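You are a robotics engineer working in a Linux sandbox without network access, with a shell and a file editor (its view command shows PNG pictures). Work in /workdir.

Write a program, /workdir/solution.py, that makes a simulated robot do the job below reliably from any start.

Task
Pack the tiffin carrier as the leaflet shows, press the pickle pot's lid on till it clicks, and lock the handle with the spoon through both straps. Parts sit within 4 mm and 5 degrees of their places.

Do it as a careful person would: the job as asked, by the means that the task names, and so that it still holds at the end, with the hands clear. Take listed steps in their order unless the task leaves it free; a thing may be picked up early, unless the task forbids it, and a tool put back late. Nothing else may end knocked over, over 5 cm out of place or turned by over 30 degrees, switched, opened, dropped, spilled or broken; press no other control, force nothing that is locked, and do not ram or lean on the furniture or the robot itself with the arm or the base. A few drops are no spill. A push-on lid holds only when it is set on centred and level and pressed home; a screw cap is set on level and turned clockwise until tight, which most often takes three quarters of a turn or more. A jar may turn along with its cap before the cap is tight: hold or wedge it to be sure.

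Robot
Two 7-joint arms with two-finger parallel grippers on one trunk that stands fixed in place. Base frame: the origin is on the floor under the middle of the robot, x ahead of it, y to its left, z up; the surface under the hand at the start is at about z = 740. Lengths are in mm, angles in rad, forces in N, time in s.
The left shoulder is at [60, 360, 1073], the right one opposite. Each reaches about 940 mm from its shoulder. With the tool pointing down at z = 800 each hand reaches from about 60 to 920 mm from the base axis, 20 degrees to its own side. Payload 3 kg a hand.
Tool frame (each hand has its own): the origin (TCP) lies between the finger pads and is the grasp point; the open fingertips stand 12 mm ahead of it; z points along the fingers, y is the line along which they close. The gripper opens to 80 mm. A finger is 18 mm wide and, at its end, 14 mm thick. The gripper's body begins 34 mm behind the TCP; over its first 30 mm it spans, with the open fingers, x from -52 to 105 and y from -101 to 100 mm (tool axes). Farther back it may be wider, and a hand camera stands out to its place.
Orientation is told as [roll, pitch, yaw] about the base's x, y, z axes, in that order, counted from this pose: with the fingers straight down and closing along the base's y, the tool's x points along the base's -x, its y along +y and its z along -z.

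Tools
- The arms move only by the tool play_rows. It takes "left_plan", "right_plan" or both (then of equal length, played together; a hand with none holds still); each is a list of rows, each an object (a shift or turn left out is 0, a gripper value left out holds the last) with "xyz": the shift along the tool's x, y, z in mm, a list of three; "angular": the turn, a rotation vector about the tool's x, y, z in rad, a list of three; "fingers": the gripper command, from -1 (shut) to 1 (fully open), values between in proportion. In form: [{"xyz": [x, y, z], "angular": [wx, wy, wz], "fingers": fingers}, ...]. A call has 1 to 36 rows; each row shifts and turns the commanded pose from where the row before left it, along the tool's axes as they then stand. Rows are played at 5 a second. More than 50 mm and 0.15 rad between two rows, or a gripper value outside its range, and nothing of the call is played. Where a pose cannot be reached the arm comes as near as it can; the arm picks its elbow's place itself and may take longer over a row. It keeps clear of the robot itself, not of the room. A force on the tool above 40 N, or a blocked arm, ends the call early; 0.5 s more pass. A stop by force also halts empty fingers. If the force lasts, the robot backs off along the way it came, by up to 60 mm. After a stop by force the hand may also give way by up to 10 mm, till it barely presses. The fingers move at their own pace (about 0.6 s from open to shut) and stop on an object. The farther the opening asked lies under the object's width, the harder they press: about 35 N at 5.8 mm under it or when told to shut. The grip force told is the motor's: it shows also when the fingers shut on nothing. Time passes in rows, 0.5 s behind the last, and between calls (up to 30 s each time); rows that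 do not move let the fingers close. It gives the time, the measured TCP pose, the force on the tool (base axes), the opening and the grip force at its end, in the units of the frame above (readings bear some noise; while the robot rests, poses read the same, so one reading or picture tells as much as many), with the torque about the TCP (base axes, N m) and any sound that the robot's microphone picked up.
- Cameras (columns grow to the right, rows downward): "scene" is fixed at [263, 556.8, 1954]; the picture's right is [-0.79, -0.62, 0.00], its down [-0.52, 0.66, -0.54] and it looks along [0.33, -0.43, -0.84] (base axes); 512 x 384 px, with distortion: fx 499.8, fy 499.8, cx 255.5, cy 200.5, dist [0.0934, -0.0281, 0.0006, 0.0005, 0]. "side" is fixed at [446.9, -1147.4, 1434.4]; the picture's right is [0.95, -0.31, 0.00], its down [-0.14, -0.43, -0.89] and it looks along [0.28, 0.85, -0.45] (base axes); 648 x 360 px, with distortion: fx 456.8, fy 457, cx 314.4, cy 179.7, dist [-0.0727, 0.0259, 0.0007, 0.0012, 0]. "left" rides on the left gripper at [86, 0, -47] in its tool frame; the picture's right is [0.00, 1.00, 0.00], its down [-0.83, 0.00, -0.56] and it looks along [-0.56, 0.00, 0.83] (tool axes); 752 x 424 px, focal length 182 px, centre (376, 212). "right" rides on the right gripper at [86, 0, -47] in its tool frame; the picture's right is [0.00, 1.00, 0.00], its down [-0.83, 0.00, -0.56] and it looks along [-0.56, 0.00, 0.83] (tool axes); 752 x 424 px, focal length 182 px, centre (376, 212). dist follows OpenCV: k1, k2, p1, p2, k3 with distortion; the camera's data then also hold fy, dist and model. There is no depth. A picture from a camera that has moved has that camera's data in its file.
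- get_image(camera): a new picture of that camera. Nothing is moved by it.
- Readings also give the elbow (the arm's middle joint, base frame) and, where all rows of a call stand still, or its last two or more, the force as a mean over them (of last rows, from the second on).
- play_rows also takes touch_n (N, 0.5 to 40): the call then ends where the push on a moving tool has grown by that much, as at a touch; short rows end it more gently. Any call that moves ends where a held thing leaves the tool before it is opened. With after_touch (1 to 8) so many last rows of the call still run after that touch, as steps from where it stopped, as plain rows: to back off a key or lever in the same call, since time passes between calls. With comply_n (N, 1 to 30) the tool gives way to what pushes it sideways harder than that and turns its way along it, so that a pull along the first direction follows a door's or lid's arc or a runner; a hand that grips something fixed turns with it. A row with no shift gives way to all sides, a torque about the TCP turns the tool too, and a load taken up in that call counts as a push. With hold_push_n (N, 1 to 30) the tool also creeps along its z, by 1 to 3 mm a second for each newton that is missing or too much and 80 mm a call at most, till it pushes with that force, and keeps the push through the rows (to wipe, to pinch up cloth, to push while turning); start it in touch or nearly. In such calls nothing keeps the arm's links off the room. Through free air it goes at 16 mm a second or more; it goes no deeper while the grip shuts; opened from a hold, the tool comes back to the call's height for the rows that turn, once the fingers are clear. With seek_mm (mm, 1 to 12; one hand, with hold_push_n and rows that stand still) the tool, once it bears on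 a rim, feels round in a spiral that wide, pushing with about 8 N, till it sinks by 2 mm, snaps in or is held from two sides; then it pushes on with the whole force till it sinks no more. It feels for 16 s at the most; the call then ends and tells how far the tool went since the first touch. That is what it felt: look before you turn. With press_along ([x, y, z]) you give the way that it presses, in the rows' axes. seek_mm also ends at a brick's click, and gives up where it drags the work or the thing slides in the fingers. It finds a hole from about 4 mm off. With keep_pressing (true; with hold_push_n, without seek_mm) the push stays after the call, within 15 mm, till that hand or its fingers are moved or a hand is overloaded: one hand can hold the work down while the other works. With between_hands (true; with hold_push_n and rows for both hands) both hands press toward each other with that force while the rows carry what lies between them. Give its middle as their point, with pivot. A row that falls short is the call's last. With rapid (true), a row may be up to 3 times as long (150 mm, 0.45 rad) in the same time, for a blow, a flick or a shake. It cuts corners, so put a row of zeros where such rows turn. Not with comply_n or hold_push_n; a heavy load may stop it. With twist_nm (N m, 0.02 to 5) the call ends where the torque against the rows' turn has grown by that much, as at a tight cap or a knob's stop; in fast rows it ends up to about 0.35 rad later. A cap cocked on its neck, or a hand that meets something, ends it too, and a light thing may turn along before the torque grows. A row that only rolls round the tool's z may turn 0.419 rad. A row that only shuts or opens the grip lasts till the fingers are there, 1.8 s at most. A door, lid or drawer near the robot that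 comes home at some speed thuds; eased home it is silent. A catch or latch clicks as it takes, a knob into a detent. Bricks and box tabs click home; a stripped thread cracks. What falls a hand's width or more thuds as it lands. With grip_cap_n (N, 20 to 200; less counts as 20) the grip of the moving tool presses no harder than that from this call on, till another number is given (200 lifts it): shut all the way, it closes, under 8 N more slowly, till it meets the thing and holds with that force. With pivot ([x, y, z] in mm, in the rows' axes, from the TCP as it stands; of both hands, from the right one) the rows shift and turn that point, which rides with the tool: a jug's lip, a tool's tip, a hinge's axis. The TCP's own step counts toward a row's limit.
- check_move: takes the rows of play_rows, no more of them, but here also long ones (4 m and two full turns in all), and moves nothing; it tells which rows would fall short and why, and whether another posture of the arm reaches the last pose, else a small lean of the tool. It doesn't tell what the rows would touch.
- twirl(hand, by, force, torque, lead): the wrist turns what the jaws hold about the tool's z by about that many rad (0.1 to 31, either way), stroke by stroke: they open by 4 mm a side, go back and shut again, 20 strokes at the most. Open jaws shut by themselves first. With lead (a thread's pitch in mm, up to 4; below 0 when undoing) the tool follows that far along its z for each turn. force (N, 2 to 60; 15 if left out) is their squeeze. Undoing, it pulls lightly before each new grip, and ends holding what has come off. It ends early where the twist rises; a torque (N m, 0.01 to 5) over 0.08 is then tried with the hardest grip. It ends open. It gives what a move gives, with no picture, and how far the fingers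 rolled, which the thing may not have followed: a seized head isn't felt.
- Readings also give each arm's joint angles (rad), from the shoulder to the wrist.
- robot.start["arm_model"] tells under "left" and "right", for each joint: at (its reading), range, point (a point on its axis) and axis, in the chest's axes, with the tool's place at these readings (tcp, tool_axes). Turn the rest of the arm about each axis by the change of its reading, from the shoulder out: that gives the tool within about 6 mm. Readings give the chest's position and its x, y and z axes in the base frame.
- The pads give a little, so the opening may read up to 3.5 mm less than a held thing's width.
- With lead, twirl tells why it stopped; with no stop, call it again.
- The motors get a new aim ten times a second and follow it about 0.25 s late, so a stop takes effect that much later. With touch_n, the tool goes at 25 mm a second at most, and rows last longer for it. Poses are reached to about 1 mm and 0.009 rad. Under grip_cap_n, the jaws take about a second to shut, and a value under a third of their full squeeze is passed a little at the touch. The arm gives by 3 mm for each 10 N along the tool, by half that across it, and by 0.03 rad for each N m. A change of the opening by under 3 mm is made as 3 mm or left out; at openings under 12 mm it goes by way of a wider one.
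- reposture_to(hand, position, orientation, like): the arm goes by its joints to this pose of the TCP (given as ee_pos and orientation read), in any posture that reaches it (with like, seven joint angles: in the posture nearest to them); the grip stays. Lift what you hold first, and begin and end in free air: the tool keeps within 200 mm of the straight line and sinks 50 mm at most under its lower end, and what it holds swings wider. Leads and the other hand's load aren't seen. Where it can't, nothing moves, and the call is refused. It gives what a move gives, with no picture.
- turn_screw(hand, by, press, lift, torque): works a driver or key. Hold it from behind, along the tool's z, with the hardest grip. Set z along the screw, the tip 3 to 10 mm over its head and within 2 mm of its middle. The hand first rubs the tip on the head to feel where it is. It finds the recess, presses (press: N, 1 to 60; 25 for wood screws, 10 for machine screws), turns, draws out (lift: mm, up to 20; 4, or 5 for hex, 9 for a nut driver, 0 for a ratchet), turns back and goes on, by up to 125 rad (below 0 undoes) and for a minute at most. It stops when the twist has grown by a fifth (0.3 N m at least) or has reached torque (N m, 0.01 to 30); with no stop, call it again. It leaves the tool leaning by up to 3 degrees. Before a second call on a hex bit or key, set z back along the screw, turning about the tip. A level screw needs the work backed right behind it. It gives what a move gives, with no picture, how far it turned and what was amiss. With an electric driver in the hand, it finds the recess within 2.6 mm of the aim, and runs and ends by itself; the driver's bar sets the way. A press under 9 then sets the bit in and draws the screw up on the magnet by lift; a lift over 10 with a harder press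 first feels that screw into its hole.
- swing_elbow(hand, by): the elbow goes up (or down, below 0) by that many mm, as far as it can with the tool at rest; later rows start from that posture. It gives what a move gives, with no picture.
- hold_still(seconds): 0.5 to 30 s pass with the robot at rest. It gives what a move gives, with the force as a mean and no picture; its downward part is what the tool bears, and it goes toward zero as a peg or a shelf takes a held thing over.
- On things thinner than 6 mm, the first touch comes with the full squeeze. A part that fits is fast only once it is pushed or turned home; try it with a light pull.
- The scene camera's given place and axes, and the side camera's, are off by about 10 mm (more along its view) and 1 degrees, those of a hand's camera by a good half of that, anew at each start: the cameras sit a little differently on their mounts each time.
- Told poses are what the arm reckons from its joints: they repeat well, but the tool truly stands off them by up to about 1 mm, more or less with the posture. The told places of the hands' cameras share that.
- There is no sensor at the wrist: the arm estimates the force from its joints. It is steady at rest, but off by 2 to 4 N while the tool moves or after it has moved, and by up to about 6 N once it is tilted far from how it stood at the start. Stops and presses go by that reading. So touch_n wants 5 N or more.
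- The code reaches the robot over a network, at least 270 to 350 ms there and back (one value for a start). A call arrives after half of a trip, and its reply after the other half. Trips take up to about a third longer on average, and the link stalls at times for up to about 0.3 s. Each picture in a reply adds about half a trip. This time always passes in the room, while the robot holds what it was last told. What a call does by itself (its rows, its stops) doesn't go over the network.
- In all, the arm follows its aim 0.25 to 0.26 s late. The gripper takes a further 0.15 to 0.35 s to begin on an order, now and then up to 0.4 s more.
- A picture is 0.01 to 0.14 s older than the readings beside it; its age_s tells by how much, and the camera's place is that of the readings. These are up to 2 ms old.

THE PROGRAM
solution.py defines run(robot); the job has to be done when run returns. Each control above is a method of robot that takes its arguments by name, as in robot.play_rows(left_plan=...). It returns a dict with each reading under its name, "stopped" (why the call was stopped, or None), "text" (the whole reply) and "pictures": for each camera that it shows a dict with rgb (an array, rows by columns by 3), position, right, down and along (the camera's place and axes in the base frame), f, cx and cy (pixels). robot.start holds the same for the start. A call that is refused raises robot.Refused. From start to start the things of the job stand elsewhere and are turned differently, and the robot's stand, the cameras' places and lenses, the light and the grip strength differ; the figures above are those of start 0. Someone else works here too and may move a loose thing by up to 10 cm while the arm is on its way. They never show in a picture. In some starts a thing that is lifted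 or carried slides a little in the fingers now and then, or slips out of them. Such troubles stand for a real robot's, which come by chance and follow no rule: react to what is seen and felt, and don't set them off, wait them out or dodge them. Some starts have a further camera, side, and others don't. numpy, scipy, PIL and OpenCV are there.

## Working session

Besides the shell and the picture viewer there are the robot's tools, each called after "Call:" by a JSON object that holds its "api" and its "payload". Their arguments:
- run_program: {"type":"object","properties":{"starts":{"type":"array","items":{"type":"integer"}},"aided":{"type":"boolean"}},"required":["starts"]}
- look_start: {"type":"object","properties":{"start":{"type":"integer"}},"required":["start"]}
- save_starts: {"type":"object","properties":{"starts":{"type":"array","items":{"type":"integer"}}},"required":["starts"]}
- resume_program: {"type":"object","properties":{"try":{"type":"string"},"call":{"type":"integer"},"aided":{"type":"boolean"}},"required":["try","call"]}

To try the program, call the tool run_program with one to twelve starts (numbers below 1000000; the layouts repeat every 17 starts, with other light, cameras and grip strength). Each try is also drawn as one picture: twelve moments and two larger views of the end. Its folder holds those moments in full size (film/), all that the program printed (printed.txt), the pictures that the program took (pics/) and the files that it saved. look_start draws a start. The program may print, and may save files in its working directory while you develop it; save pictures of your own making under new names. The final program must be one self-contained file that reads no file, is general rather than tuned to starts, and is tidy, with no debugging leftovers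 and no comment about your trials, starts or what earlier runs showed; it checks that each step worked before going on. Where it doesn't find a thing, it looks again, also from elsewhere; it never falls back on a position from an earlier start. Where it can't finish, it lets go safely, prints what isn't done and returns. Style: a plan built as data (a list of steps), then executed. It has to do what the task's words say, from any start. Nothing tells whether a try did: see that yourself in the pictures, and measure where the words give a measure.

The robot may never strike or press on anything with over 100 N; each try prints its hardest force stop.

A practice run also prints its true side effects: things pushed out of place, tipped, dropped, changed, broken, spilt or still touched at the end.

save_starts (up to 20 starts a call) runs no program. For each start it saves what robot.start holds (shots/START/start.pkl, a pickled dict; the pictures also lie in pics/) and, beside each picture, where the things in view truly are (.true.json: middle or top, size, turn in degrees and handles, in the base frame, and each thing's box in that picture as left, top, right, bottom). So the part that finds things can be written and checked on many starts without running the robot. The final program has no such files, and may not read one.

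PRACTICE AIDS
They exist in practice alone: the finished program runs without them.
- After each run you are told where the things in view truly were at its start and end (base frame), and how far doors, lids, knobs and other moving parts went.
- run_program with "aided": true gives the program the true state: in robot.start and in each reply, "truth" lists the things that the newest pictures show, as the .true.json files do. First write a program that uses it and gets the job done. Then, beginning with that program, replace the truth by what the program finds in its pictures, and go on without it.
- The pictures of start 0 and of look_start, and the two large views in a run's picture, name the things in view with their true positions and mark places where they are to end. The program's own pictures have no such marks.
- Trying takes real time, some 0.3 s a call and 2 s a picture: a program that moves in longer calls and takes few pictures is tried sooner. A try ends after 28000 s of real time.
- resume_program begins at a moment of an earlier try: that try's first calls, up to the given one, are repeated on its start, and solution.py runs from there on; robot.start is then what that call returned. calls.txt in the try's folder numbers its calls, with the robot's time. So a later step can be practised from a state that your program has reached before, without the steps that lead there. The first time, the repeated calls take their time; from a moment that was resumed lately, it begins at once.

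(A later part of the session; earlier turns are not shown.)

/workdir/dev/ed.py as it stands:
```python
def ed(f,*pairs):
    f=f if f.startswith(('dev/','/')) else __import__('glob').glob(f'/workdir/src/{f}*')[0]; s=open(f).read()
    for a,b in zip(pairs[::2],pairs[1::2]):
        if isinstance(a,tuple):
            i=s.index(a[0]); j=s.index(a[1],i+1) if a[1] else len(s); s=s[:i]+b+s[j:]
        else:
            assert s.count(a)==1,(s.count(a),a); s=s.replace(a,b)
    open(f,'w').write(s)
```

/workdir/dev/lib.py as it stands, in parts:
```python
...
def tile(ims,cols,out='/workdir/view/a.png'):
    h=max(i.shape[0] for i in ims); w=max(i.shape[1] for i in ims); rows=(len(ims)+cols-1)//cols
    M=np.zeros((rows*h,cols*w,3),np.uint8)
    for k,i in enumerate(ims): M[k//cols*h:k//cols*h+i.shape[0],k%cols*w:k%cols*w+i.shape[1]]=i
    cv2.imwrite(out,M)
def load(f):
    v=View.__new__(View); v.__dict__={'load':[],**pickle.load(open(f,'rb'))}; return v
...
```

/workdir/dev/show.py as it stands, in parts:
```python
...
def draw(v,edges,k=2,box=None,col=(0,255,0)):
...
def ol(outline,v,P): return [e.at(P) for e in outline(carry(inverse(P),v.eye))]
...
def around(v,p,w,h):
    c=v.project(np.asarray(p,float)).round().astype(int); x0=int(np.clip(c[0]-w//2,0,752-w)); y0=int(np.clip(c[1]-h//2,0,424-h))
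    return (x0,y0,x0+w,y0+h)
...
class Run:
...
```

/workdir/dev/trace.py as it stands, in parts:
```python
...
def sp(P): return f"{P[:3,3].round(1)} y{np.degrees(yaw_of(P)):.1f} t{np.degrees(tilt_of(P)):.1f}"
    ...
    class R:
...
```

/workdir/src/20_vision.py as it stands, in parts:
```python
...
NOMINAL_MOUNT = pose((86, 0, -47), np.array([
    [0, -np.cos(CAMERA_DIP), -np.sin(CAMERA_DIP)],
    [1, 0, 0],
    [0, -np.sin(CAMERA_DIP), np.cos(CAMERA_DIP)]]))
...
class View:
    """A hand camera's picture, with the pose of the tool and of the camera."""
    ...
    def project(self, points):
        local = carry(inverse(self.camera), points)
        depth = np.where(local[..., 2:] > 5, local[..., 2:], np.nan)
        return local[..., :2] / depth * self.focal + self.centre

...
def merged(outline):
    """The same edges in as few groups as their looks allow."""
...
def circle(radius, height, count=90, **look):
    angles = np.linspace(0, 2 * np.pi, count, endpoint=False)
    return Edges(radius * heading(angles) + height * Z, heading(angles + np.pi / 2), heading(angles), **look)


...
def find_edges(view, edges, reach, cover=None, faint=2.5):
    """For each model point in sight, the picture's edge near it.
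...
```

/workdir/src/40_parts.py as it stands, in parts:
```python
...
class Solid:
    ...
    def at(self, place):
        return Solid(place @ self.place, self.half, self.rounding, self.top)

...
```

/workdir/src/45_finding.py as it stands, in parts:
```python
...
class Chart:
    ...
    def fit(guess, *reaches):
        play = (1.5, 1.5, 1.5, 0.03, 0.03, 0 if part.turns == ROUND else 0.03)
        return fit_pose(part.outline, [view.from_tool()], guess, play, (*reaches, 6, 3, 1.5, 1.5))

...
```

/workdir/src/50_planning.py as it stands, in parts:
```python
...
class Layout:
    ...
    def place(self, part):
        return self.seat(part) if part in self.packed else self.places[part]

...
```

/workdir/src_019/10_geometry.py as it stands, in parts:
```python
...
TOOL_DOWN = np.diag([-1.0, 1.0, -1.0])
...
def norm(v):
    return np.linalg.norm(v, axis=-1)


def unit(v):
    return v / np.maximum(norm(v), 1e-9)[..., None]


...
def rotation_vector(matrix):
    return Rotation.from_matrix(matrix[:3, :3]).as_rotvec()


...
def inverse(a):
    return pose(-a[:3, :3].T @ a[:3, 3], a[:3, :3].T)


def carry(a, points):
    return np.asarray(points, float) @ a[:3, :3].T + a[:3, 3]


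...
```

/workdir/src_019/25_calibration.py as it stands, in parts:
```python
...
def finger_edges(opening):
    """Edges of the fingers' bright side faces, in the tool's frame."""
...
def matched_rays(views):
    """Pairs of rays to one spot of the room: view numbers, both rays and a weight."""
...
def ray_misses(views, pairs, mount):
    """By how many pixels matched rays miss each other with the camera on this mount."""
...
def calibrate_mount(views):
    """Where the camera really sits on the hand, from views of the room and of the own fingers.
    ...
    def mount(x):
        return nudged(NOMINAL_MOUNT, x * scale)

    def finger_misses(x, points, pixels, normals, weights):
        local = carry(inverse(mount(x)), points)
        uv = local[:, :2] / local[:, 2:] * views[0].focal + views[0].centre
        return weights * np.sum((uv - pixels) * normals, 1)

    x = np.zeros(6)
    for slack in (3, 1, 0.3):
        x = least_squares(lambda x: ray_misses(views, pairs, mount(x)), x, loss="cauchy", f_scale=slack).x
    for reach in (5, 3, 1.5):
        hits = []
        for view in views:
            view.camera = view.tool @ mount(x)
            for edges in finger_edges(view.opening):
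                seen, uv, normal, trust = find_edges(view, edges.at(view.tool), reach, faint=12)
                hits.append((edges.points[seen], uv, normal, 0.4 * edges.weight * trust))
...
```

```bash
cd /workdir; cat > dev/acc.py <<'E'
exec(open('/workdir/dev/lib.py').read())
np.set_printoptions(precision=1)
N={'chicken rice tin':'rice','curry tin':'cur','salad tin':'sal','pickle pot':'pot','tiffin lid':'lid','tiffin handle':'han','tiffin spoon':'spo'}
for d in sys.argv[1:]:
    try: st=pickle.load(open(d+'/state_12.st','rb'))
    except Exception: continue
    T=st['TRUE']; f=np.array(T['tiffin frame']['centre'][:2]); a=np.radians(T['tiffin frame']['yaw']); u=np.array([np.cos(a),np.sin(a)]); s=''
    for n,k in N.items():
        e=np.array(T[n]['centre'][:2])-f
        s+=f' {k} {abs(e@u)-12:4.1f}' if k=='spo' else f' {k} {norm(e):3.1f}'
    m=pickle.load(open(d+'/meta.pk','rb')); z={'left':[],'right':[]}
    for call,who,views,g,p,play in m['FITS']:
        if who=='gauge' or who=='take' and len(views)==1: z[m['META'][views[0]]['arm']].append((p-g)[2,3])
    print(d.split('/')[1].ljust(12),s,' dz',*[f'{np.median(v):4.1f}' for v in z.values()])
E
python3 dev/acc.py runs/019_* runs/020_* runs/027_* runs/033_*
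```

```text
019_start10   rice 0.0 cur 1.0 sal 1.0 pot 1.4 lid 1.4 han 1.4 spo -0.0  dz  0.4  0.2
019_start11   rice 2.2 cur 2.0 sal 1.4 pot 2.8 lid 1.0 han 1.0 spo  2.9  dz  0.2  0.9
019_start12   rice 1.0 cur 0.0 sal 0.0 pot 1.4 lid 0.0 han 1.0 spo  0.6  dz -0.4  0.8
019_start13   rice 0.0 cur 1.0 sal 1.0 pot 1.0 lid 1.4 han 1.4 spo  0.6  dz  0.1  0.6
019_start14   rice 1.4 cur 2.0 sal 1.0 pot 1.0 lid 1.0 han 1.4 spo -0.3  dz -0.3 -0.8
019_start15   rice 0.0 cur 1.0 sal 1.4 pot 2.0 lid 0.0 han 1.0 spo  2.1  dz -0.6 -0.0
019_start16   rice 1.0 cur 1.0 sal 0.0 pot 1.4 lid 1.0 han 1.4 spo  1.3  dz -0.5  1.2
019_start19   rice 1.0 cur 1.0 sal 1.4 pot 1.0 lid 0.0 han 0.0 spo  0.6  dz -0.1  0.8
019_start5    rice 1.0 cur 1.4 sal 1.4 pot 1.0 lid 1.4 han 1.0 spo -0.3  dz -0.1  0.7
019_start6    rice 1.0 cur 1.0 sal 1.0 pot 0.0 lid 0.0 han 0.0 spo  0.6  dz -0.8  1.0
019_start9    rice 1.0 cur 1.0 sal 0.0 pot 1.0 lid 0.0 han 1.0 spo -1.2  dz -0.3  0.2
020_start13   rice 1.0 cur 1.0 sal 2.2 pot 1.0 lid 1.4 han 1.0 spo  0.0  dz -0.2  0.7
020_start15   rice 1.0 cur 2.2 sal 1.0 pot 3.2 lid 1.4 han 2.2 spo  0.3  dz -0.6  0.7
020_start17   rice 1.4 cur 1.4 sal 1.0 pot 2.2 lid 1.0 han 1.0 spo  0.0  dz -0.4  0.7
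020_start18   rice 1.4 cur 1.4 sal 1.0 pot 1.0 lid 1.0 han 1.0 spo -1.2  dz -0.1  0.4
020_start20   rice 0.0 cur 1.0 sal 1.4 pot 3.0 lid 1.4 han 1.0 spo -0.3  dz -0.4  0.6
020_start21   rice 1.0 cur 1.0 sal 1.0 pot 3.2 lid 2.0 han 1.0 spo  0.0  dz -0.6  1.1
020_start22   rice 1.0 cur 1.0 sal 3.6 pot 3.2 lid 2.2 han 1.0 spo -3.1  dz -0.3  0.8
020_start23   rice 1.4 cur 1.4 sal 1.0 pot 2.0 lid 1.0 han 2.0 spo -0.3  dz -0.2  0.4
020_start27   rice 2.0 cur 1.0 sal 1.4 pot 1.0 lid 1.0 han 1.0 spo  1.0  dz -0.1  0.6
020_start29   rice 1.0 cur 1.4 sal 1.4 pot 2.2 lid 1.0 han 1.4 spo  0.0  dz -0.2  0.9
020_start8    rice 1.0 cur 1.0 sal 1.0 pot 2.2 lid 1.0 han 1.0 spo  0.1  dz  0.1  0.5
027_start30   rice 0.0 cur 1.0 sal 1.0 pot 1.4 lid 1.0 han 1.0 spo -0.9  dz -0.4  0.4
027_start32   rice 0.0 cur 1.0 sal 0.0 pot 1.0 lid 0.0 han 0.0 spo  0.6  dz -0.1  0.1
027_start33   rice 0.0 cur 0.0 sal 1.4 pot 2.0 lid 1.4 han 0.0 spo  0.1  dz -1.2  0.8
027_start34   rice 1.0 cur 1.0 sal 1.0 pot 2.2 lid 1.0 han 1.4 spo  0.0  dz -0.2 -1.0
027_start35   rice 0.0 cur 1.0 sal 1.0 pot 2.8 lid 1.4 han 1.0 spo -0.9  dz -0.7 -0.6
027_start38   rice 1.4 cur 1.4 sal 2.0 pot 2.0 lid 1.0 han 2.2 spo  1.0  dz  0.2  0.2
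027_start39   rice 0.0 cur 1.0 sal 1.4 pot 2.0 lid 1.4 han 0.0 spo  1.0  dz -0.2  0.6
027_start40   rice 1.0 cur 1.4 sal 0.0 pot 1.0 lid 1.0 han 0.0 spo -1.0  dz -0.6  1.1
027_start41   rice 1.0 cur 0.0 sal 2.2 pot 1.0 lid 1.0 han 1.4 spo  1.0  dz -0.4  0.9
033_start31   rice 2.0 cur 3.6 sal 3.6 pot 5.0 lid 2.2 han 2.0 spo -1.2  dz -0.9 -3.0
033_start36   rice 1.0 cur 1.4 sal 1.0 pot 1.0 lid 1.4 han 1.0 spo -1.9  dz -0.5  1.0
033_start37   rice 0.0 cur 1.0 sal 1.0 pot 1.0 lid 1.0 han 1.0 spo  0.1  dz -0.4  1.6
033_start47   rice 1.4 cur 1.4 sal 1.0 pot 1.4 lid 1.4 han 1.0 spo  0.0  dz -0.1  0.5
033_start50   rice 1.4 cur 1.4 sal 2.2 pot 1.4 lid 1.0 han 1.0 spo  1.0  dz -0.6  1.1
033_start52   rice 1.0 cur 0.0 sal 1.0 pot 2.2 lid 1.0 han 2.0 spo  0.0  dz -0.8  0.3
033_start54   rice 1.0 cur 1.4 sal 2.2 pot 2.2 lid 0.0 han 0.0 spo -0.9  dz  0.0  1.8
033_start55   rice 1.0 cur 1.0 sal 1.0 pot 0.0 lid 0.0 han 2.2 spo  0.1  dz -0.1  0.6
033_start56   rice 1.0 cur 1.0 sal 1.0 pot 3.0 lid 1.0 han 1.0 spo  4.0  dz -0.8  0.4
033_start57   rice 1.0 cur 0.0 sal 1.0 pot 1.0 lid 1.0 han 0.0 spo  2.2  dz -0.3  0.7
033_start58   rice 1.0 cur 0.0 sal 1.0 pot 1.0 lid 1.4 han 1.4 spo  1.0  dz -0.4  0.9
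033_start62   rice 1.0 cur 1.0 sal 0.0 pot 2.2 lid 0.0 han 2.0 spo  0.6  dz -0.5  0.9
```

```bash
cd /workdir; cat > dev/acc2.py <<'E'
exec(open('/workdir/dev/lib.py').read())
np.set_printoptions(precision=1,sign=' ')
for d in sys.argv[1:]:
    try: S={k:pickle.load(open(d+f'/state_{k}.st','rb')) for k in(5,6,7,8,12)}
    except Exception: continue
    m=pickle.load(open(d+'/meta.pk','rb'))
    c=lambda k,n: np.array(S[k]['TRUE'][n]['centre'][:2])
    J=[j for j in m['JOINTS'] if S[7]['call']<j[0]<S[8]['call']]
    j=min(J,key=lambda j:j[3][2]); R=Rotation.from_euler('xyz',j[4]).as_matrix()@TOOL_DOWN
    ux=unit(R[:2,0]); B=np.array([ux,[-ux[1],ux[0]]]); lean=-np.degrees(np.arcsin(R[2,0]))
    low=[np.array(x[3]) for x in J if x[3][2]<j[3][2]+4 and x[1]==j[1]]
    P,Sa='pickle pot','salad tin'
    print(d.split('/')[1].ljust(12),j[1][0],f'lean{lean:4.0f}','set',B@(c(6,P)-c(6,Sa)),'lid',B@(c(7,P)-c(6,P)),'press',B@(c(8,P)-c(7,P)),'sal',B@(c(8,Sa)-c(7,Sa)),'tool',B@(low[-1]-low[0])[:2],len(low))
E
python3 dev/acc2.py runs/020_* runs/027_* runs/033_*
```

```text
020_start13  r lean   0 set [ 0.3 -1.4] lid [-0.9  0.5] press [-0.9  0.5] sal [ 0.  0.] tool [-0.3  0.2] 3
020_start15  l lean   1 set [ 1.4  0.4] lid [-1.4 -0.4] press [-1.2  1.9] sal [ 0.  0.] tool [-1.5  1. ] 6
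020_start17  l lean   1 set [ 0.9 -0.3] lid [-0.9  0.3] press [-1.6 -1.5] sal [-0.3 -0.9] tool [-1.1 -0.8] 5
020_start18  l lean   0 set [ 0.9 -0.4] lid [-0.9  0.4] press [-0.4 -0.9] sal [-0.4 -0.9] tool [-1.5 -0.7] 5
020_start20  l lean  -0 set [ 1.4  0.4] lid [-0.9  0.5] press [ 0.5  0.9] sal [-0.9  0.5] tool [-0.3  0.3] 3
020_start21  l lean  -0 set [ 0.1 -1.4] lid [-0.8  0.6] press [-1.4 -0.1] sal [ 0.  0.] tool [-0.8 -0.1] 5
020_start22  r lean   0 set [ 1.3 -1.8] lid [-0.9  0.5] press [-0.9  0.5] sal [ 0.  0.] tool [-1.1  0.1] 5
020_start23  l lean   0 set [ 1.9 -0.7] lid [-1.3 -0.6] press [-1.3 -0.6] sal [-0.4 -0.9] tool [-1.5 -0.2] 6
020_start27  l lean   1 set [ 2.2 -0.5] lid [-0.6 -0.8] press [-2.  -0.9] sal [ 0.  0.] tool [-1.3 -0.4] 5
020_start29  l lean   1 set [ 0.3  0.9] lid [ 0.3  0.9] press [-0.7 -1.9] sal [ 0.  0.] tool [-0.7 -1.2] 5
020_start8   l lean   0 set [ 2.2  0.3] lid [-1.3 -0.6] press [-0.3 -0.9] sal [ 0.  0.] tool [-0.8 -0.7] 4
027_start30  r lean   0 set [ 0.5  0.9] lid [ 0.  0.] press [-0.9  0.5] sal [-0.9  0.5] tool [-0.1  0.2] 3
027_start32  l lean   0 set [ 0.9 -0.5] lid [-0.4  1.4] press [-2.2  0.1] sal [-0.9  0.5] tool [-1.5  0.4] 6
027_start33  l lean   0 set [ 2.2  0.3] lid [ 0.  0.] press [-1.3 -0.6] sal [-0.3 -0.9] tool [-1.  -0.8] 5
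027_start34  l lean   0 set [ 1.9 -0.7] lid [ 0.  0.] press [-1.3 -0.6] sal [ 0.  0.] tool [-1.  -0.9] 5
027_start35  l lean   0 set [ 2.2  0.3] lid [ 0.  0.] press [-0.9  0.3] sal [ 0.  0.] tool [-0.5 -0.3] 4
027_start38  l lean   0 set [ 0.9 -0.5] lid [ 0.  0.] press [-1.2  1.9] sal [-0.9  0.5] tool [-1.   1.6] 5
027_start39  r lean   0 set [ 1.4 -0.1] lid [ 0.1  1.4] press [-2.1  0.9] sal [-0.6  0.8] tool [-1.8  0.3] 6
027_start40  l lean   1 set [-0.1  1.4] lid [-0.7 -0.8] press [-1.4 -0.1] sal [-1.4 -0.1] tool [-1.  -0.2] 6
027_start41  l lean   0 set [ 0.9 -0.3] lid [-0.3 -0.9] press [-1.3 -0.6] sal [ 0.  0.] tool [-1.6 -0.6] 6
033_start31  l lean   0 set [ 0.9 -0.4] lid [ 0.  0.] press [-2.2 -0.2] sal [ 0.  0.] tool [-1.4 -0.3] 5
033_start36  r lean   1 set [ 0.3 -1.4] lid [-0.9  0.5] press [-0.9  0.5] sal [ 0.  0.] tool [-1.1  0.1] 5
033_start37  l lean  -0 set [ 0.9 -0.5] lid [ 0.  0.] press [-0.9  0.5] sal [ 0.  0.] tool [-0.2  0.5] 3
033_start47  l lean -12 set [-1.4 -0.4] lid [-0.5 -0.9] press [ 0.9 -0.5] sal [-0.5 -0.9] tool [ 0.4  0. ] 4
033_start50  l lean   0 set [ 0.9 -0.3] lid [ 0.  0.] press [ 0.  0.] sal [ 0.  0.] tool [ 0.4 -0. ] 3
033_start52  l lean   0 set [ 0.3  0.9] lid [-0.6  1.3] press [-1.3 -0.6] sal [-0.9  0.3] tool [-1.1 -0.7] 4
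033_start54  l lean   0 set [ 0.  0.] lid [ 0.  0.] press [ 0.  0.] sal [-0.9  0.5] tool [ 0.  0.] 4
033_start55  l lean   1 set [ 0.9 -0.5] lid [ 0.  0.] press [-1.3  1.8] sal [ 0.  0.] tool [-1.3  1.4] 5
033_start56  r lean   1 set [ 0.7 -0.7] lid [ 0.1  1.4] press [-1.4  0.1] sal [ 0.  0.] tool [-1.3  0. ] 5
033_start57  l lean   1 set [ 1.3  0.6] lid [-2.2 -0.2] press [-0.4 -0.9] sal [ 0.  0.] tool [-0.8 -1. ] 6
033_start58  l lean   0 set [ 0.9 -0.3] lid [ 0.  0.] press [-1.3 -0.6] sal [ 0.  0.] tool [-1.4 -0.6] 4
033_start62  l lean   0 set [ 0.4  0.9] lid [-0.9  0.4] press [-1.6 -1.5] sal [ 0.  0.] tool [-1.3 -1.2] 5
```

```bash
cd /workdir; cat runs/033_start31/pics/020_right.json | head -c 700; echo; cat > dev/cal.py <<'E'
import os
os.environ['OMP_NUM_THREADS']=os.environ['OPENBLAS_NUM_THREADS']='1'
exec(open('/workdir/dev/lib.py').read())
cv2.setNumThreads(1)
def pics(d,arm):
    return [f for f in sorted(glob.glob(f'{d}/pics/*_{arm}.json')) if not f.split('/')[-1].startswith('000')]
def view_of(f,mount=NOMINAL_MOUNT,opening=80.):
    j=json.load(open(f)); j['rgb']=cv2.imread(f[:-4]+'png')[:,:,::-1]
    return View(j,mount,opening)
def vec(m): d=inverse(NOMINAL_MOUNT)@m; return np.r_[d[:3,3],np.degrees(rotation_vector(d))]
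E
cat > /tmp/c.py <<'E'
exec(open('/workdir/dev/cal.py').read())
ims=[]
for d,arm in(('runs/033_start31','right'),('runs/033_start56','left'),('runs/033_start36','right')):
    m=pickle.load(open(d+'/meta.pk','rb')); V=[view_of(f) for f in pics(d,arm)[:6]]
    M=calibrate_mount(V); pairs=matched_rays(V); print(d,arm,vec(m['mounts'][arm]),vec(M),len(pairs),np.median(np.abs(ray_misses(V,pairs,M))))
    v=V[0]; k=4; im=cv2.resize(v.rgb[255:424,200:560,::-1],None,fx=k,fy=k,interpolation=cv2.INTER_CUBIC)
    for e in finger_edges(80):
        for p in v.project(carry(v.tool,e.points)): cv2.circle(im,tuple((((p-(200,255))+.5)*k-.5).round().astype(int)),1,(0,0,255),-1)
    ims.append(im[:560])
tile(ims,1)
E
python3 /tmp/c.py
```

```text
{"position": [514.9, -199.8, 1127.9], "right": [-0.0008, 1.0, -0.0007], "down": [0.8264, 0.0011, 0.5631], "along": [0.5631, -0.0001, -0.8264], "f": 182.5, "cx": 376.0, "cy": 212.0, "age_s": 0.03}
runs/033_start31 right [ 3.956 -1.023  7.01  -0.119 -0.078 -0.373] [ 3.956 -1.023  7.01  -0.119 -0.078 -0.373] 260 0.28542268459878395
runs/033_start56 left [ 3.851  6.61  -4.963 -0.063 -0.121 -0.264] [ 3.852  6.654 -4.904 -0.055 -0.121 -0.264] 514 0.2917102719618122
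runs/033_start36 right [-4.658 -0.877 -2.03  -0.088 -0.014 -0.28 ] [-4.663 -0.822 -1.973 -0.079 -0.013 -0.285] 361 0.22474687703144336
```

View /workdir/view/a.png

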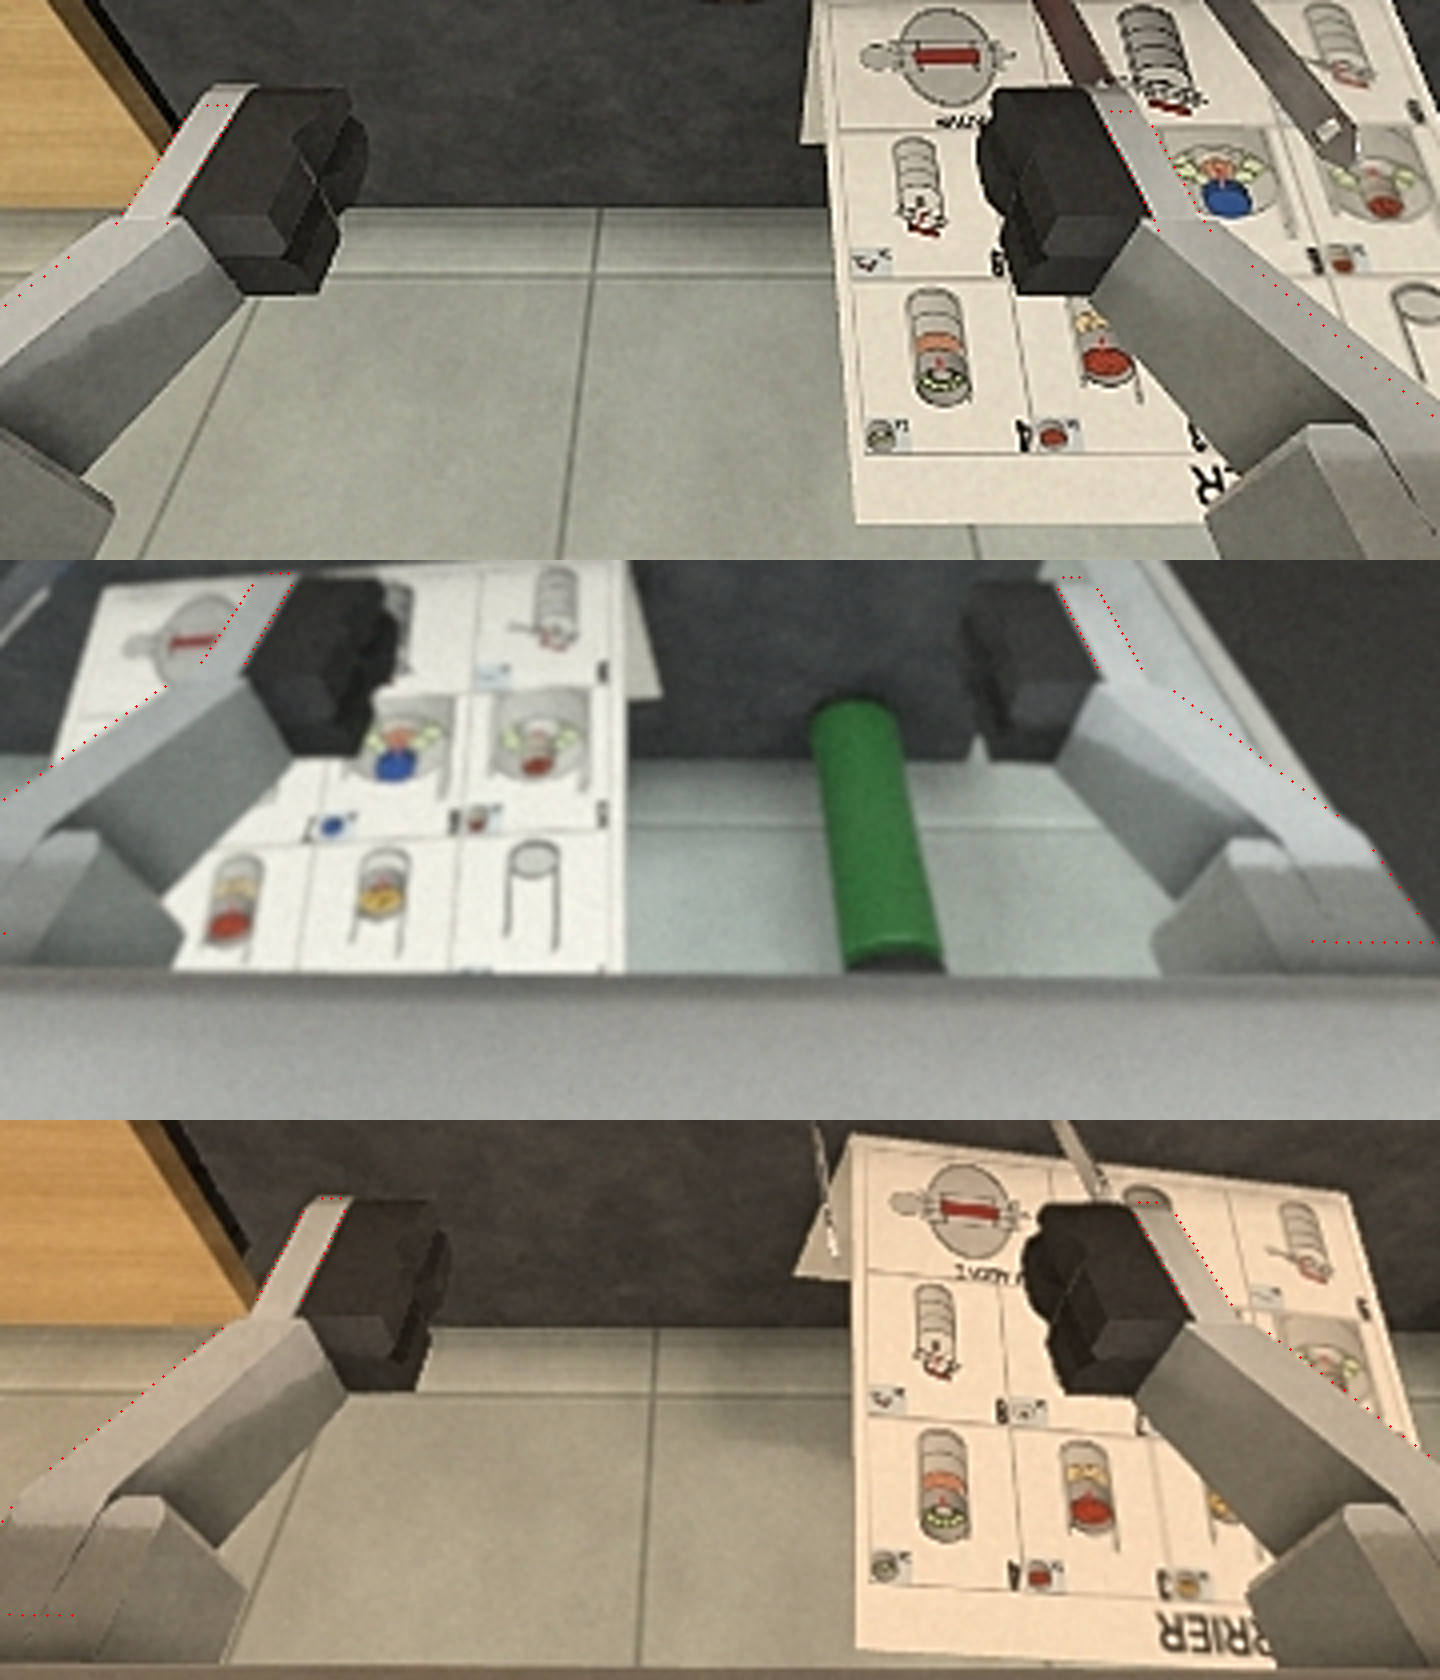

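```bash
cd /workdir; cat > /tmp/e.py <<'E'
exec(open('dev/ed.py').read())
ed('25',('''    x = np.zeros(6)
''',None),'''    def with_fingers(x):
        """The mount refined on the fingers' edges, and the share of them that then lie in place."""
        for reach in (5, 3, 1.5):
            hits = []
            for view, edges in itertools.product(views, merged(finger_edges(views[0].opening))):
                view.camera = view.tool @ mount(x)
                seen, uv, normal, trust = find_edges(view, edges.at(view.tool), reach, faint=12)
                hits.append((edges.points[seen], uv, normal, 0.4 * edges.weight * trust))
            *marks, weights = (np.concatenate(column) for column in zip(*hits))
            x = least_squares(lambda x: np.r_[ray_misses(views, pairs, mount(x)), weights * finger_misses(x, *marks)],
                              x, loss="cauchy", f_scale=0.15 * reach).x
        return x, np.mean((weights > 0) & (np.abs(finger_misses(x, *marks)) < 0.6))

    x = np.zeros(6)
    for slack in (3, 1, 0.3):
        x = least_squares(lambda x: ray_misses(views, pairs, mount(x)), x, loss="cauchy", f_scale=slack).x
    along_fingers = np.r_[NOMINAL_MOUNT[2, :3], 0, 0, 0]     # the room tells little about that shift
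    x, share = max((with_fingers(x + shift * along_fingers) for shift in (0, -4, 4, -8, 8)), key=lambda fit: fit[1])
    for view in views:
        view.camera = view.tool @ mount(x)
    agreed = share > 0.3 and np.mean(np.abs(ray_misses(views, pairs, mount(x))) < 1) > 0.4
    return mount(x) if agreed and norm(x[:3]) < 35 else None


''','''    def finger_misses(x, points, pixels, normals, weights):''','''    def finger_misses(x, points, pixels, normals):''',
'return weights * np.sum((uv - pixels) * normals, 1)','return np.sum((uv - pixels) * normals, 1)')
E
python3 /tmp/e.py; cat > /tmp/c.py <<'E'
exec(open('/workdir/dev/cal.py').read())
from multiprocessing import Pool
np.set_printoptions(precision=2)
_max=max; R=[]
def max(*a,**k):
    if 'key' in k and len(a)==1:
        l=list(a[0]); R[:]=l; return _max(l,**k)
    return _max(*a,**k)
def job(a):
    d,arm=a; V=[view_of(f) for f in pics(d,arm)[:6]]; t=time.time(); M=calibrate_mount(V); t=time.time()-t
    b=_max(R,key=lambda r:r[1]); wrong=[r[1] for r in R if norm(r[0][:3]-b[0][:3])>.7]
    return f"{d[5:]}{arm[0]} {b[1]:.2f} first {R[0][1]:.2f} d{norm(R[0][0][:3]-b[0][:3]):.1f} wrong {_max(wrong,default=0):.2f} n{5-len(wrong)} {'NONE' if M is None else ''}"
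J=[(d,a) for d in sorted(glob.glob('runs/0[23][1307]_start*')) if d[5:8] in('020','027','031','033') for a in('left','right')]
out=Pool(2).map(job,J,1)
for k in range(0,len(out),2): print(*out[k:k+2],sep=' | ')
E
time python3 /tmp/c.py
```

```text
020_start13l 0.59 first 0.59 d0.0 wrong 0.19 n4  | 020_start13r 0.55 first 0.55 d0.0 wrong 0.17 n4 
020_start15l 0.50 first 0.50 d0.0 wrong 0.00 n5  | 020_start15r 0.57 first 0.57 d0.0 wrong 0.41 n2 
020_start17l 0.60 first 0.60 d0.0 wrong 0.19 n4  | 020_start17r 0.59 first 0.59 d0.0 wrong 0.15 n4 
020_start18l 0.58 first 0.58 d0.0 wrong 0.45 n2  | 020_start18r 0.55 first 0.54 d0.1 wrong 0.39 n3 
020_start20l 0.61 first 0.60 d0.0 wrong 0.31 n3  | 020_start20r 0.62 first 0.62 d0.0 wrong 0.35 n3 
020_start21l 0.67 first 0.66 d0.0 wrong 0.32 n3  | 020_start21r 0.55 first 0.55 d0.0 wrong 0.42 n3 
020_start22l 0.57 first 0.57 d0.0 wrong 0.33 n3  | 020_start22r 0.62 first 0.61 d0.1 wrong 0.29 n3 
020_start23l 0.62 first 0.62 d0.0 wrong 0.47 n3  | 020_start23r 0.58 first 0.58 d0.0 wrong 0.40 n2 
020_start24l 0.54 first 0.54 d0.0 wrong 0.20 n4  | 020_start24r 0.50 first 0.49 d0.0 wrong 0.15 n4 
020_start27l 0.52 first 0.52 d0.0 wrong 0.00 n5  | 020_start27r 0.55 first 0.55 d0.0 wrong 0.50 n3 
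020_start29l 0.54 first 0.54 d0.0 wrong 0.42 n3  | 020_start29r 0.57 first 0.57 d0.0 wrong 0.44 n3 
020_start8l 0.62 first 0.60 d0.1 wrong 0.00 n5  | 020_start8r 0.60 first 0.58 d0.2 wrong 0.22 n4 
027_start30l 0.64 first 0.64 d0.0 wrong 0.19 n4  | 027_start30r 0.56 first 0.56 d0.0 wrong 0.44 n3 
027_start31l 0.60 first 0.60 d0.0 wrong 0.18 n4  | 027_start31r 0.58 first 0.58 d0.0 wrong 0.49 n2 
027_start32l 0.62 first 0.61 d0.1 wrong 0.00 n5  | 027_start32r 0.57 first 0.57 d0.0 wrong 0.46 n2 
027_start33l 0.54 first 0.53 d0.0 wrong 0.17 n4  | 027_start33r 0.53 first 0.53 d0.0 wrong 0.14 n4 
027_start34l 0.65 first 0.65 d0.0 wrong 0.00 n5  | 027_start34r 0.56 first 0.55 d0.3 wrong 0.18 n4 
027_start35l 0.55 first 0.55 d0.1 wrong 0.20 n4  | 027_start35r 0.59 first 0.59 d0.0 wrong 0.51 n1 
027_start36l 0.62 first 0.62 d0.0 wrong 0.47 n3  | 027_start36r 0.60 first 0.60 d0.0 wrong 0.20 n4 
027_start37l 0.63 first 0.63 d0.0 wrong 0.21 n4  | 027_start37r 0.62 first 0.62 d0.0 wrong 0.45 n3 
027_start38l 0.55 first 0.55 d0.0 wrong 0.00 n5  | 027_start38r 0.59 first 0.59 d0.1 wrong 0.27 n3 
027_start39l 0.62 first 0.62 d0.0 wrong 0.18 n4  | 027_start39r 0.60 first 0.60 d0.0 wrong 0.19 n4 
027_start40l 0.53 first 0.52 d0.0 wrong 0.16 n4  | 027_start40r 0.55 first 0.55 d0.0 wrong 0.17 n4 
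027_start41l 0.55 first 0.55 d0.0 wrong 0.36 n4  | 027_start41r 0.50 first 0.49 d0.0 wrong 0.15 n4 
031_start42l 0.62 first 0.62 d0.0 wrong 0.47 n2  | 031_start42r 0.58 first 0.58 d0.0 wrong 0.48 n3 
031_start43l 0.58 first 0.58 d0.0 wrong 0.27 n4  | 031_start43r 0.59 first 0.59 d0.0 wrong 0.46 n3 
031_start44l 0.58 first 0.57 d0.0 wrong 0.34 n4  | 031_start44r 0.53 first 0.52 d0.0 wrong 0.17 n4 
031_start45l 0.65 first 0.64 d0.0 wrong 0.19 n4  | 031_start45r 0.53 first 0.53 d0.0 wrong 0.18 n4 
031_start46l 0.62 first 0.62 d0.1 wrong 0.21 n4  | 031_start46r 0.55 first 0.55 d0.0 wrong 0.42 n2 
031_start47l 0.60 first 0.60 d0.0 wrong 0.42 n3  | 031_start47r 0.54 first 0.54 d0.0 wrong 0.42 n3 
031_start48l 0.52 first 0.52 d0.0 wrong 0.15 n4  | 031_start48r 0.59 first 0.59 d0.0 wrong 0.21 n4 
031_start49l 0.57 first 0.57 d0.0 wrong 0.55 n1  | 031_start49r 0.56 first 0.55 d0.0 wrong 0.20 n4 
031_start50l 0.54 first 0.53 d0.2 wrong 0.33 n3  | 031_start50r 0.56 first 0.56 d0.0 wrong 0.49 n1 
031_start51l 0.59 first 0.59 d0.0 wrong 0.44 n2  | 031_start51r 0.52 first 0.52 d0.0 wrong 0.17 n4 
031_start52l 0.58 first 0.57 d0.1 wrong 0.34 n3  | 031_start52r 0.56 first 0.56 d0.1 wrong 0.42 n2 
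031_start53l 0.57 first 0.57 d0.0 wrong 0.17 n4  | 031_start53r 0.61 first 0.61 d0.0 wrong 0.32 n4 
033_start31l 0.61 first 0.61 d0.0 wrong 0.20 n4  | 033_start31r 0.58 first 0.53 d3.0 wrong 0.53 n1 
033_start36l 0.62 first 0.62 d0.0 wrong 0.24 n4  | 033_start36r 0.60 first 0.60 d0.0 wrong 0.37 n3 
033_start37l 0.63 first 0.63 d0.0 wrong 0.42 n3  | 033_start37r 0.62 first 0.62 d0.1 wrong 0.17 n4 
033_start47l 0.61 first 0.60 d0.0 wrong 0.42 n4  | 033_start47r 0.54 first 0.53 d0.0 wrong 0.41 n3 
033_start50l 0.54 first 0.54 d0.0 wrong 0.18 n4  | 033_start50r 0.55 first 0.55 d0.0 wrong 0.48 n2 
033_start52l 0.57 first 0.55 d0.2 wrong 0.47 n2  | 033_start52r 0.56 first 0.55 d0.0 wrong 0.36 n3 
033_start54l 0.61 first 0.61 d0.0 wrong 0.27 n3  | 033_start54r 0.57 first 0.57 d0.0 wrong 0.17 n4 
033_start55l 0.61 first 0.61 d0.0 wrong 0.34 n3  | 033_start55r 0.57 first 0.57 d0.0 wrong 0.35 n3 
033_start56l 0.59 first 0.58 d0.0 wrong 0.22 n3  | 033_start56r 0.59 first 0.59 d0.0 wrong 0.14 n4 
033_start57l 0.51 first 0.51 d0.0 wrong 0.00 n5  | 033_start57r 0.60 first 0.60 d0.0 wrong 0.30 n3 
033_start58l 0.61 first 0.61 d0.0 wrong 0.29 n3  | 033_start58r 0.56 first 0.55 d0.0 wrong 0.14 n4 
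033_start62l 0.65 first 0.65 d0.0 wrong 0.25 n4  | 033_start62r 0.62 first 0.62 d0.0 wrong 0.19 n4 
real	0m50.361s
user	1m29.183s
sys	0m10.164s
```

```bash
cd /workdir; cat > /tmp/e.py <<'E'
exec(open('dev/ed.py').read())
ed('25',('''    def with_fingers(x):''','''    x = np.zeros(6)
'''),'''    def with_fingers(x):
        """The mount refined on the fingers' edges, and the share of these edges that then lie in place."""
        for reach in (5, 3, 1.5):
            hits = []
            for view in views:
                view.camera = view.tool @ mount(x)
                for edges in finger_edges(view.opening):
                    seen, uv, normal, trust = find_edges(view, edges.at(view.tool), reach, faint=12)
                    hits.append((edges.points[seen], uv, normal, 0.4 * edges.weight * trust))
            *marks, weights = (np.concatenate(column) for column in zip(*hits))
            x = least_squares(lambda x: np.r_[ray_misses(views, pairs, mount(x)), weights * finger_misses(x, *marks)],
                              x, loss="cauchy", f_scale=0.15 * reach).x
        return x, np.mean([np.mean((weights > 0) & (np.abs(finger_misses(x, *marks)) < 0.6))
                           for *marks, weights in hits if len(weights)])

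''',"for shift in (0, -4, 4, -8, 8))","for shift in range(-6, 7, 2))","share > 0.3 and","share > 0.25 and")
E
python3 /tmp/e.py; sed -i 's/R\[0\]/R[3]/g; s/n{5-len/n{7-len/; s/^for k in range(0,len(out),2).*/import re\nA=np.array([[float(x) for x in re.findall(r" (?:d|n)?(\\d\\.?\\d*)",o)] for o in out]); print("best",np.percentile(A[:,0],[0,5,50,100]),"margin",np.sort(A[:,0]-A[:,3])[:8],"n",np.sort(A[:,4])[:8]); print([o for o,a in zip(out,A) if a[2]>.3 or "NONE" in o])/' /tmp/c.py; time python3 /tmp/c.py
```

```text
best [0.47 0.48 0.55 0.62] margin [0.05 0.08 0.09 0.09 0.1  0.1  0.1  0.12] n [3. 3. 3. 3. 4. 4. 4. 4.]
['027_start32r 0.51 first 0.51 d0.5 wrong 0.41 n4 ', '031_start49l 0.55 first 0.55 d0.4 wrong 0.42 n4 ', '033_start31r 0.55 first 0.47 d3.0 wrong 0.47 n3 ']
real	1m1.212s
user	1m51.673s
sys	0m9.428s
```

```bash
cd /workdir; cat dev/show.py | head -40
```

```text
exec(open('/workdir/dev/lib.py').read())
def draw(v,edges,k=2,box=None,col=(0,255,0)):
    x0,y0,x1,y1=box or (0,0,752,424)
    im=cv2.resize(v.rgb[y0:y1,x0:x1,::-1],None,fx=k,fy=k,interpolation=cv2.INTER_CUBIC)
    for e in edges:
        uv=v.project(e.points); uv=uv[np.isfinite(uv).all(1)]
        for q in uv:
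            q=((q-(x0,y0)+.5)*k-.5).round().astype(int)
            if 0<=q[0]<im.shape[1]-1 and 0<=q[1]<im.shape[0]-1: im[q[1]:q[1]+1+(k>3),q[0]:q[0]+1+(k>3)]=col
    return np.ascontiguousarray(im[::-1,::-1])
def ol(outline,v,P): return [e.at(P) for e in outline(carry(inverse(P),v.eye))]
def G(run,n): return load(glob.glob(f'/workdir/runs/{run}*/{n:02d}_*.pkl')[0])
import re
def views_of(run):
    """(number, tag, part name, view) for a run of x2"""
    txt=open(f'/workdir/runs/{run}/log.txt').read()
    marks=[(int(m.group(2)),m.group(1)) for m in re.finditer(r'===== (.*?) (?:left|right) lean .*\[(\d+)\]',txt)]
    out=[]
    for f in glob.glob(f'/workdir/runs/{run}/[0-9]*_*.pkl'):
        n,tag=f.split('/')[-1][:-4].split('_'); n=int(n)
        out.append((n,tag,[p for k,p in marks if k<n][-1],f))
    return sorted(out)
def frame_truth(run):
    txt=open(f'/workdir/runs/{run}/log.txt').read()
    m=re.search(r'base .*TRUE c\[(.*?), (.*?), 837.0\] z.*yaw(.*?) tilt',txt)
    return upright((float(m.group(1)),float(m.group(2)),740),rad(float(m.group(3))))
def around(v,p,w,h):
    c=v.project(np.asarray(p,float)).round().astype(int); x0=int(np.clip(c[0]-w//2,0,752-w)); y0=int(np.clip(c[1]-h//2,0,424-h))
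    return (x0,y0,x0+w,y0+h)
BYNAME={p.name:p for p in [FRAME,LEAFLET]+CONTENTS}
class Run:
    def __init__(s,name):
        s.dir=sorted(glob.glob(f'/workdir/runs/{name}*'))[0]; d=pickle.load(open(s.dir+'/meta.pk','rb')); s.meta=d['META']; s.fits=d['FITS']; s.mounts=d['mounts']
        fs=sorted((f[:-5] for f in glob.glob(s.dir+'/pics/*.json') if '000_' not in f and 'true' not in f),key=lambda f:int(f.split('/')[-1].split('_')[0])); s.files=dict(zip(sorted(s.meta)[::-1],fs[::-1]))
    def view(s,call):
        m=s.meta[call]; f=s.files[call]
        pic=json.load(open(f+'.json')); pic['rgb']=cv2.imread(f+'.png')[:,:,::-1]
        v=View(pic,s.mounts[m['arm']],m['opening']); v.call=call; v.meta=m; return v
    def fit(s,call,who=None): return [f for f in s.fits if f[0]==call and who in(None,f[1])][0]
```

```bash
cd /workdir; cat > /tmp/s.py <<'E'
exec(open('/workdir/dev/show.py').read())
ims=[]
for name in('033_start56','033_start57'):
    r=Run(name); F=[f for f in r.fits if f[1]=='watch']; top,sp=F[-2],F[-1]
    for c in top[2]:
        v=r.view(c); print(name,c,(v.eye-top[4][:3,3]).round())
        ims.append(draw(v,ol(top_outline,v,top[4])+ol(spoon_outline,v,sp[4]),3,around(v,carry(top[4],(60,0,170)),260,100)))
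tile([ims[k] for k in(0,3,1,4,2,5)] if len(ims)==6 else ims,2)
E
python3 /tmp/s.py; sed -n '/===== 10/,$p' runs/033_start57/log.txt | grep "watch\|lock\|gauge" | cut -c1-150
```

```text
033_start56 359 [-137.   84.  219.]
033_start56 361 [-179.  126.  316.]
033_start57 350 [-113.  128.  376.]
033_start57 352 [-100.  103.  261.]
033_start57 354 [-217.   75.  212.]
[325 526s] ===== 10 lock the handle with the spoon
[338 545s]    gauge outline d [1.1 0.1 1.4] [ 0.   0.  -0.1] 0.92/113 [724.3 -16.9 741.4] y-109.0 t0.0 TRUE [725, -16, 837] z740 y-109 t0
[346 559s]    watch top d [ 0.   0.7 -0.8] [ 0.   0.  -0.5] 0.72/282 [724.9 -17.1 739.2] y-109.4 t0.0 
[347 559s]    watch spoon d [-0.6  1.9 -0.7] [ 0.8 -0.2 -0.2] 0.61/287 [ 667.4 -186.9  917.3] y-109.1 t0.6 
[354 568s]    watch top d [ 0.2 -0.  -0. ] [0.  0.  0.1] 0.73/287 [724.8 -17.3 739.2] y-109.4 t0.0 
[355 568s]    watch spoon d [-0.9 -0.3  0.1] [ 0.5 -0.2  0.1] 0.62/290 [ 665.9 -186.3  917.5] y-109.5 t0.7 
[386 604s]    lock spoon d [-0.9  0.  -0.6] [ 0.  -0.4  0. ] 0.43/69 [721.2 -27.7 915.6] y-109.3 t0.4 TRUE [719, -29, 915] z912 y-109 t0
```

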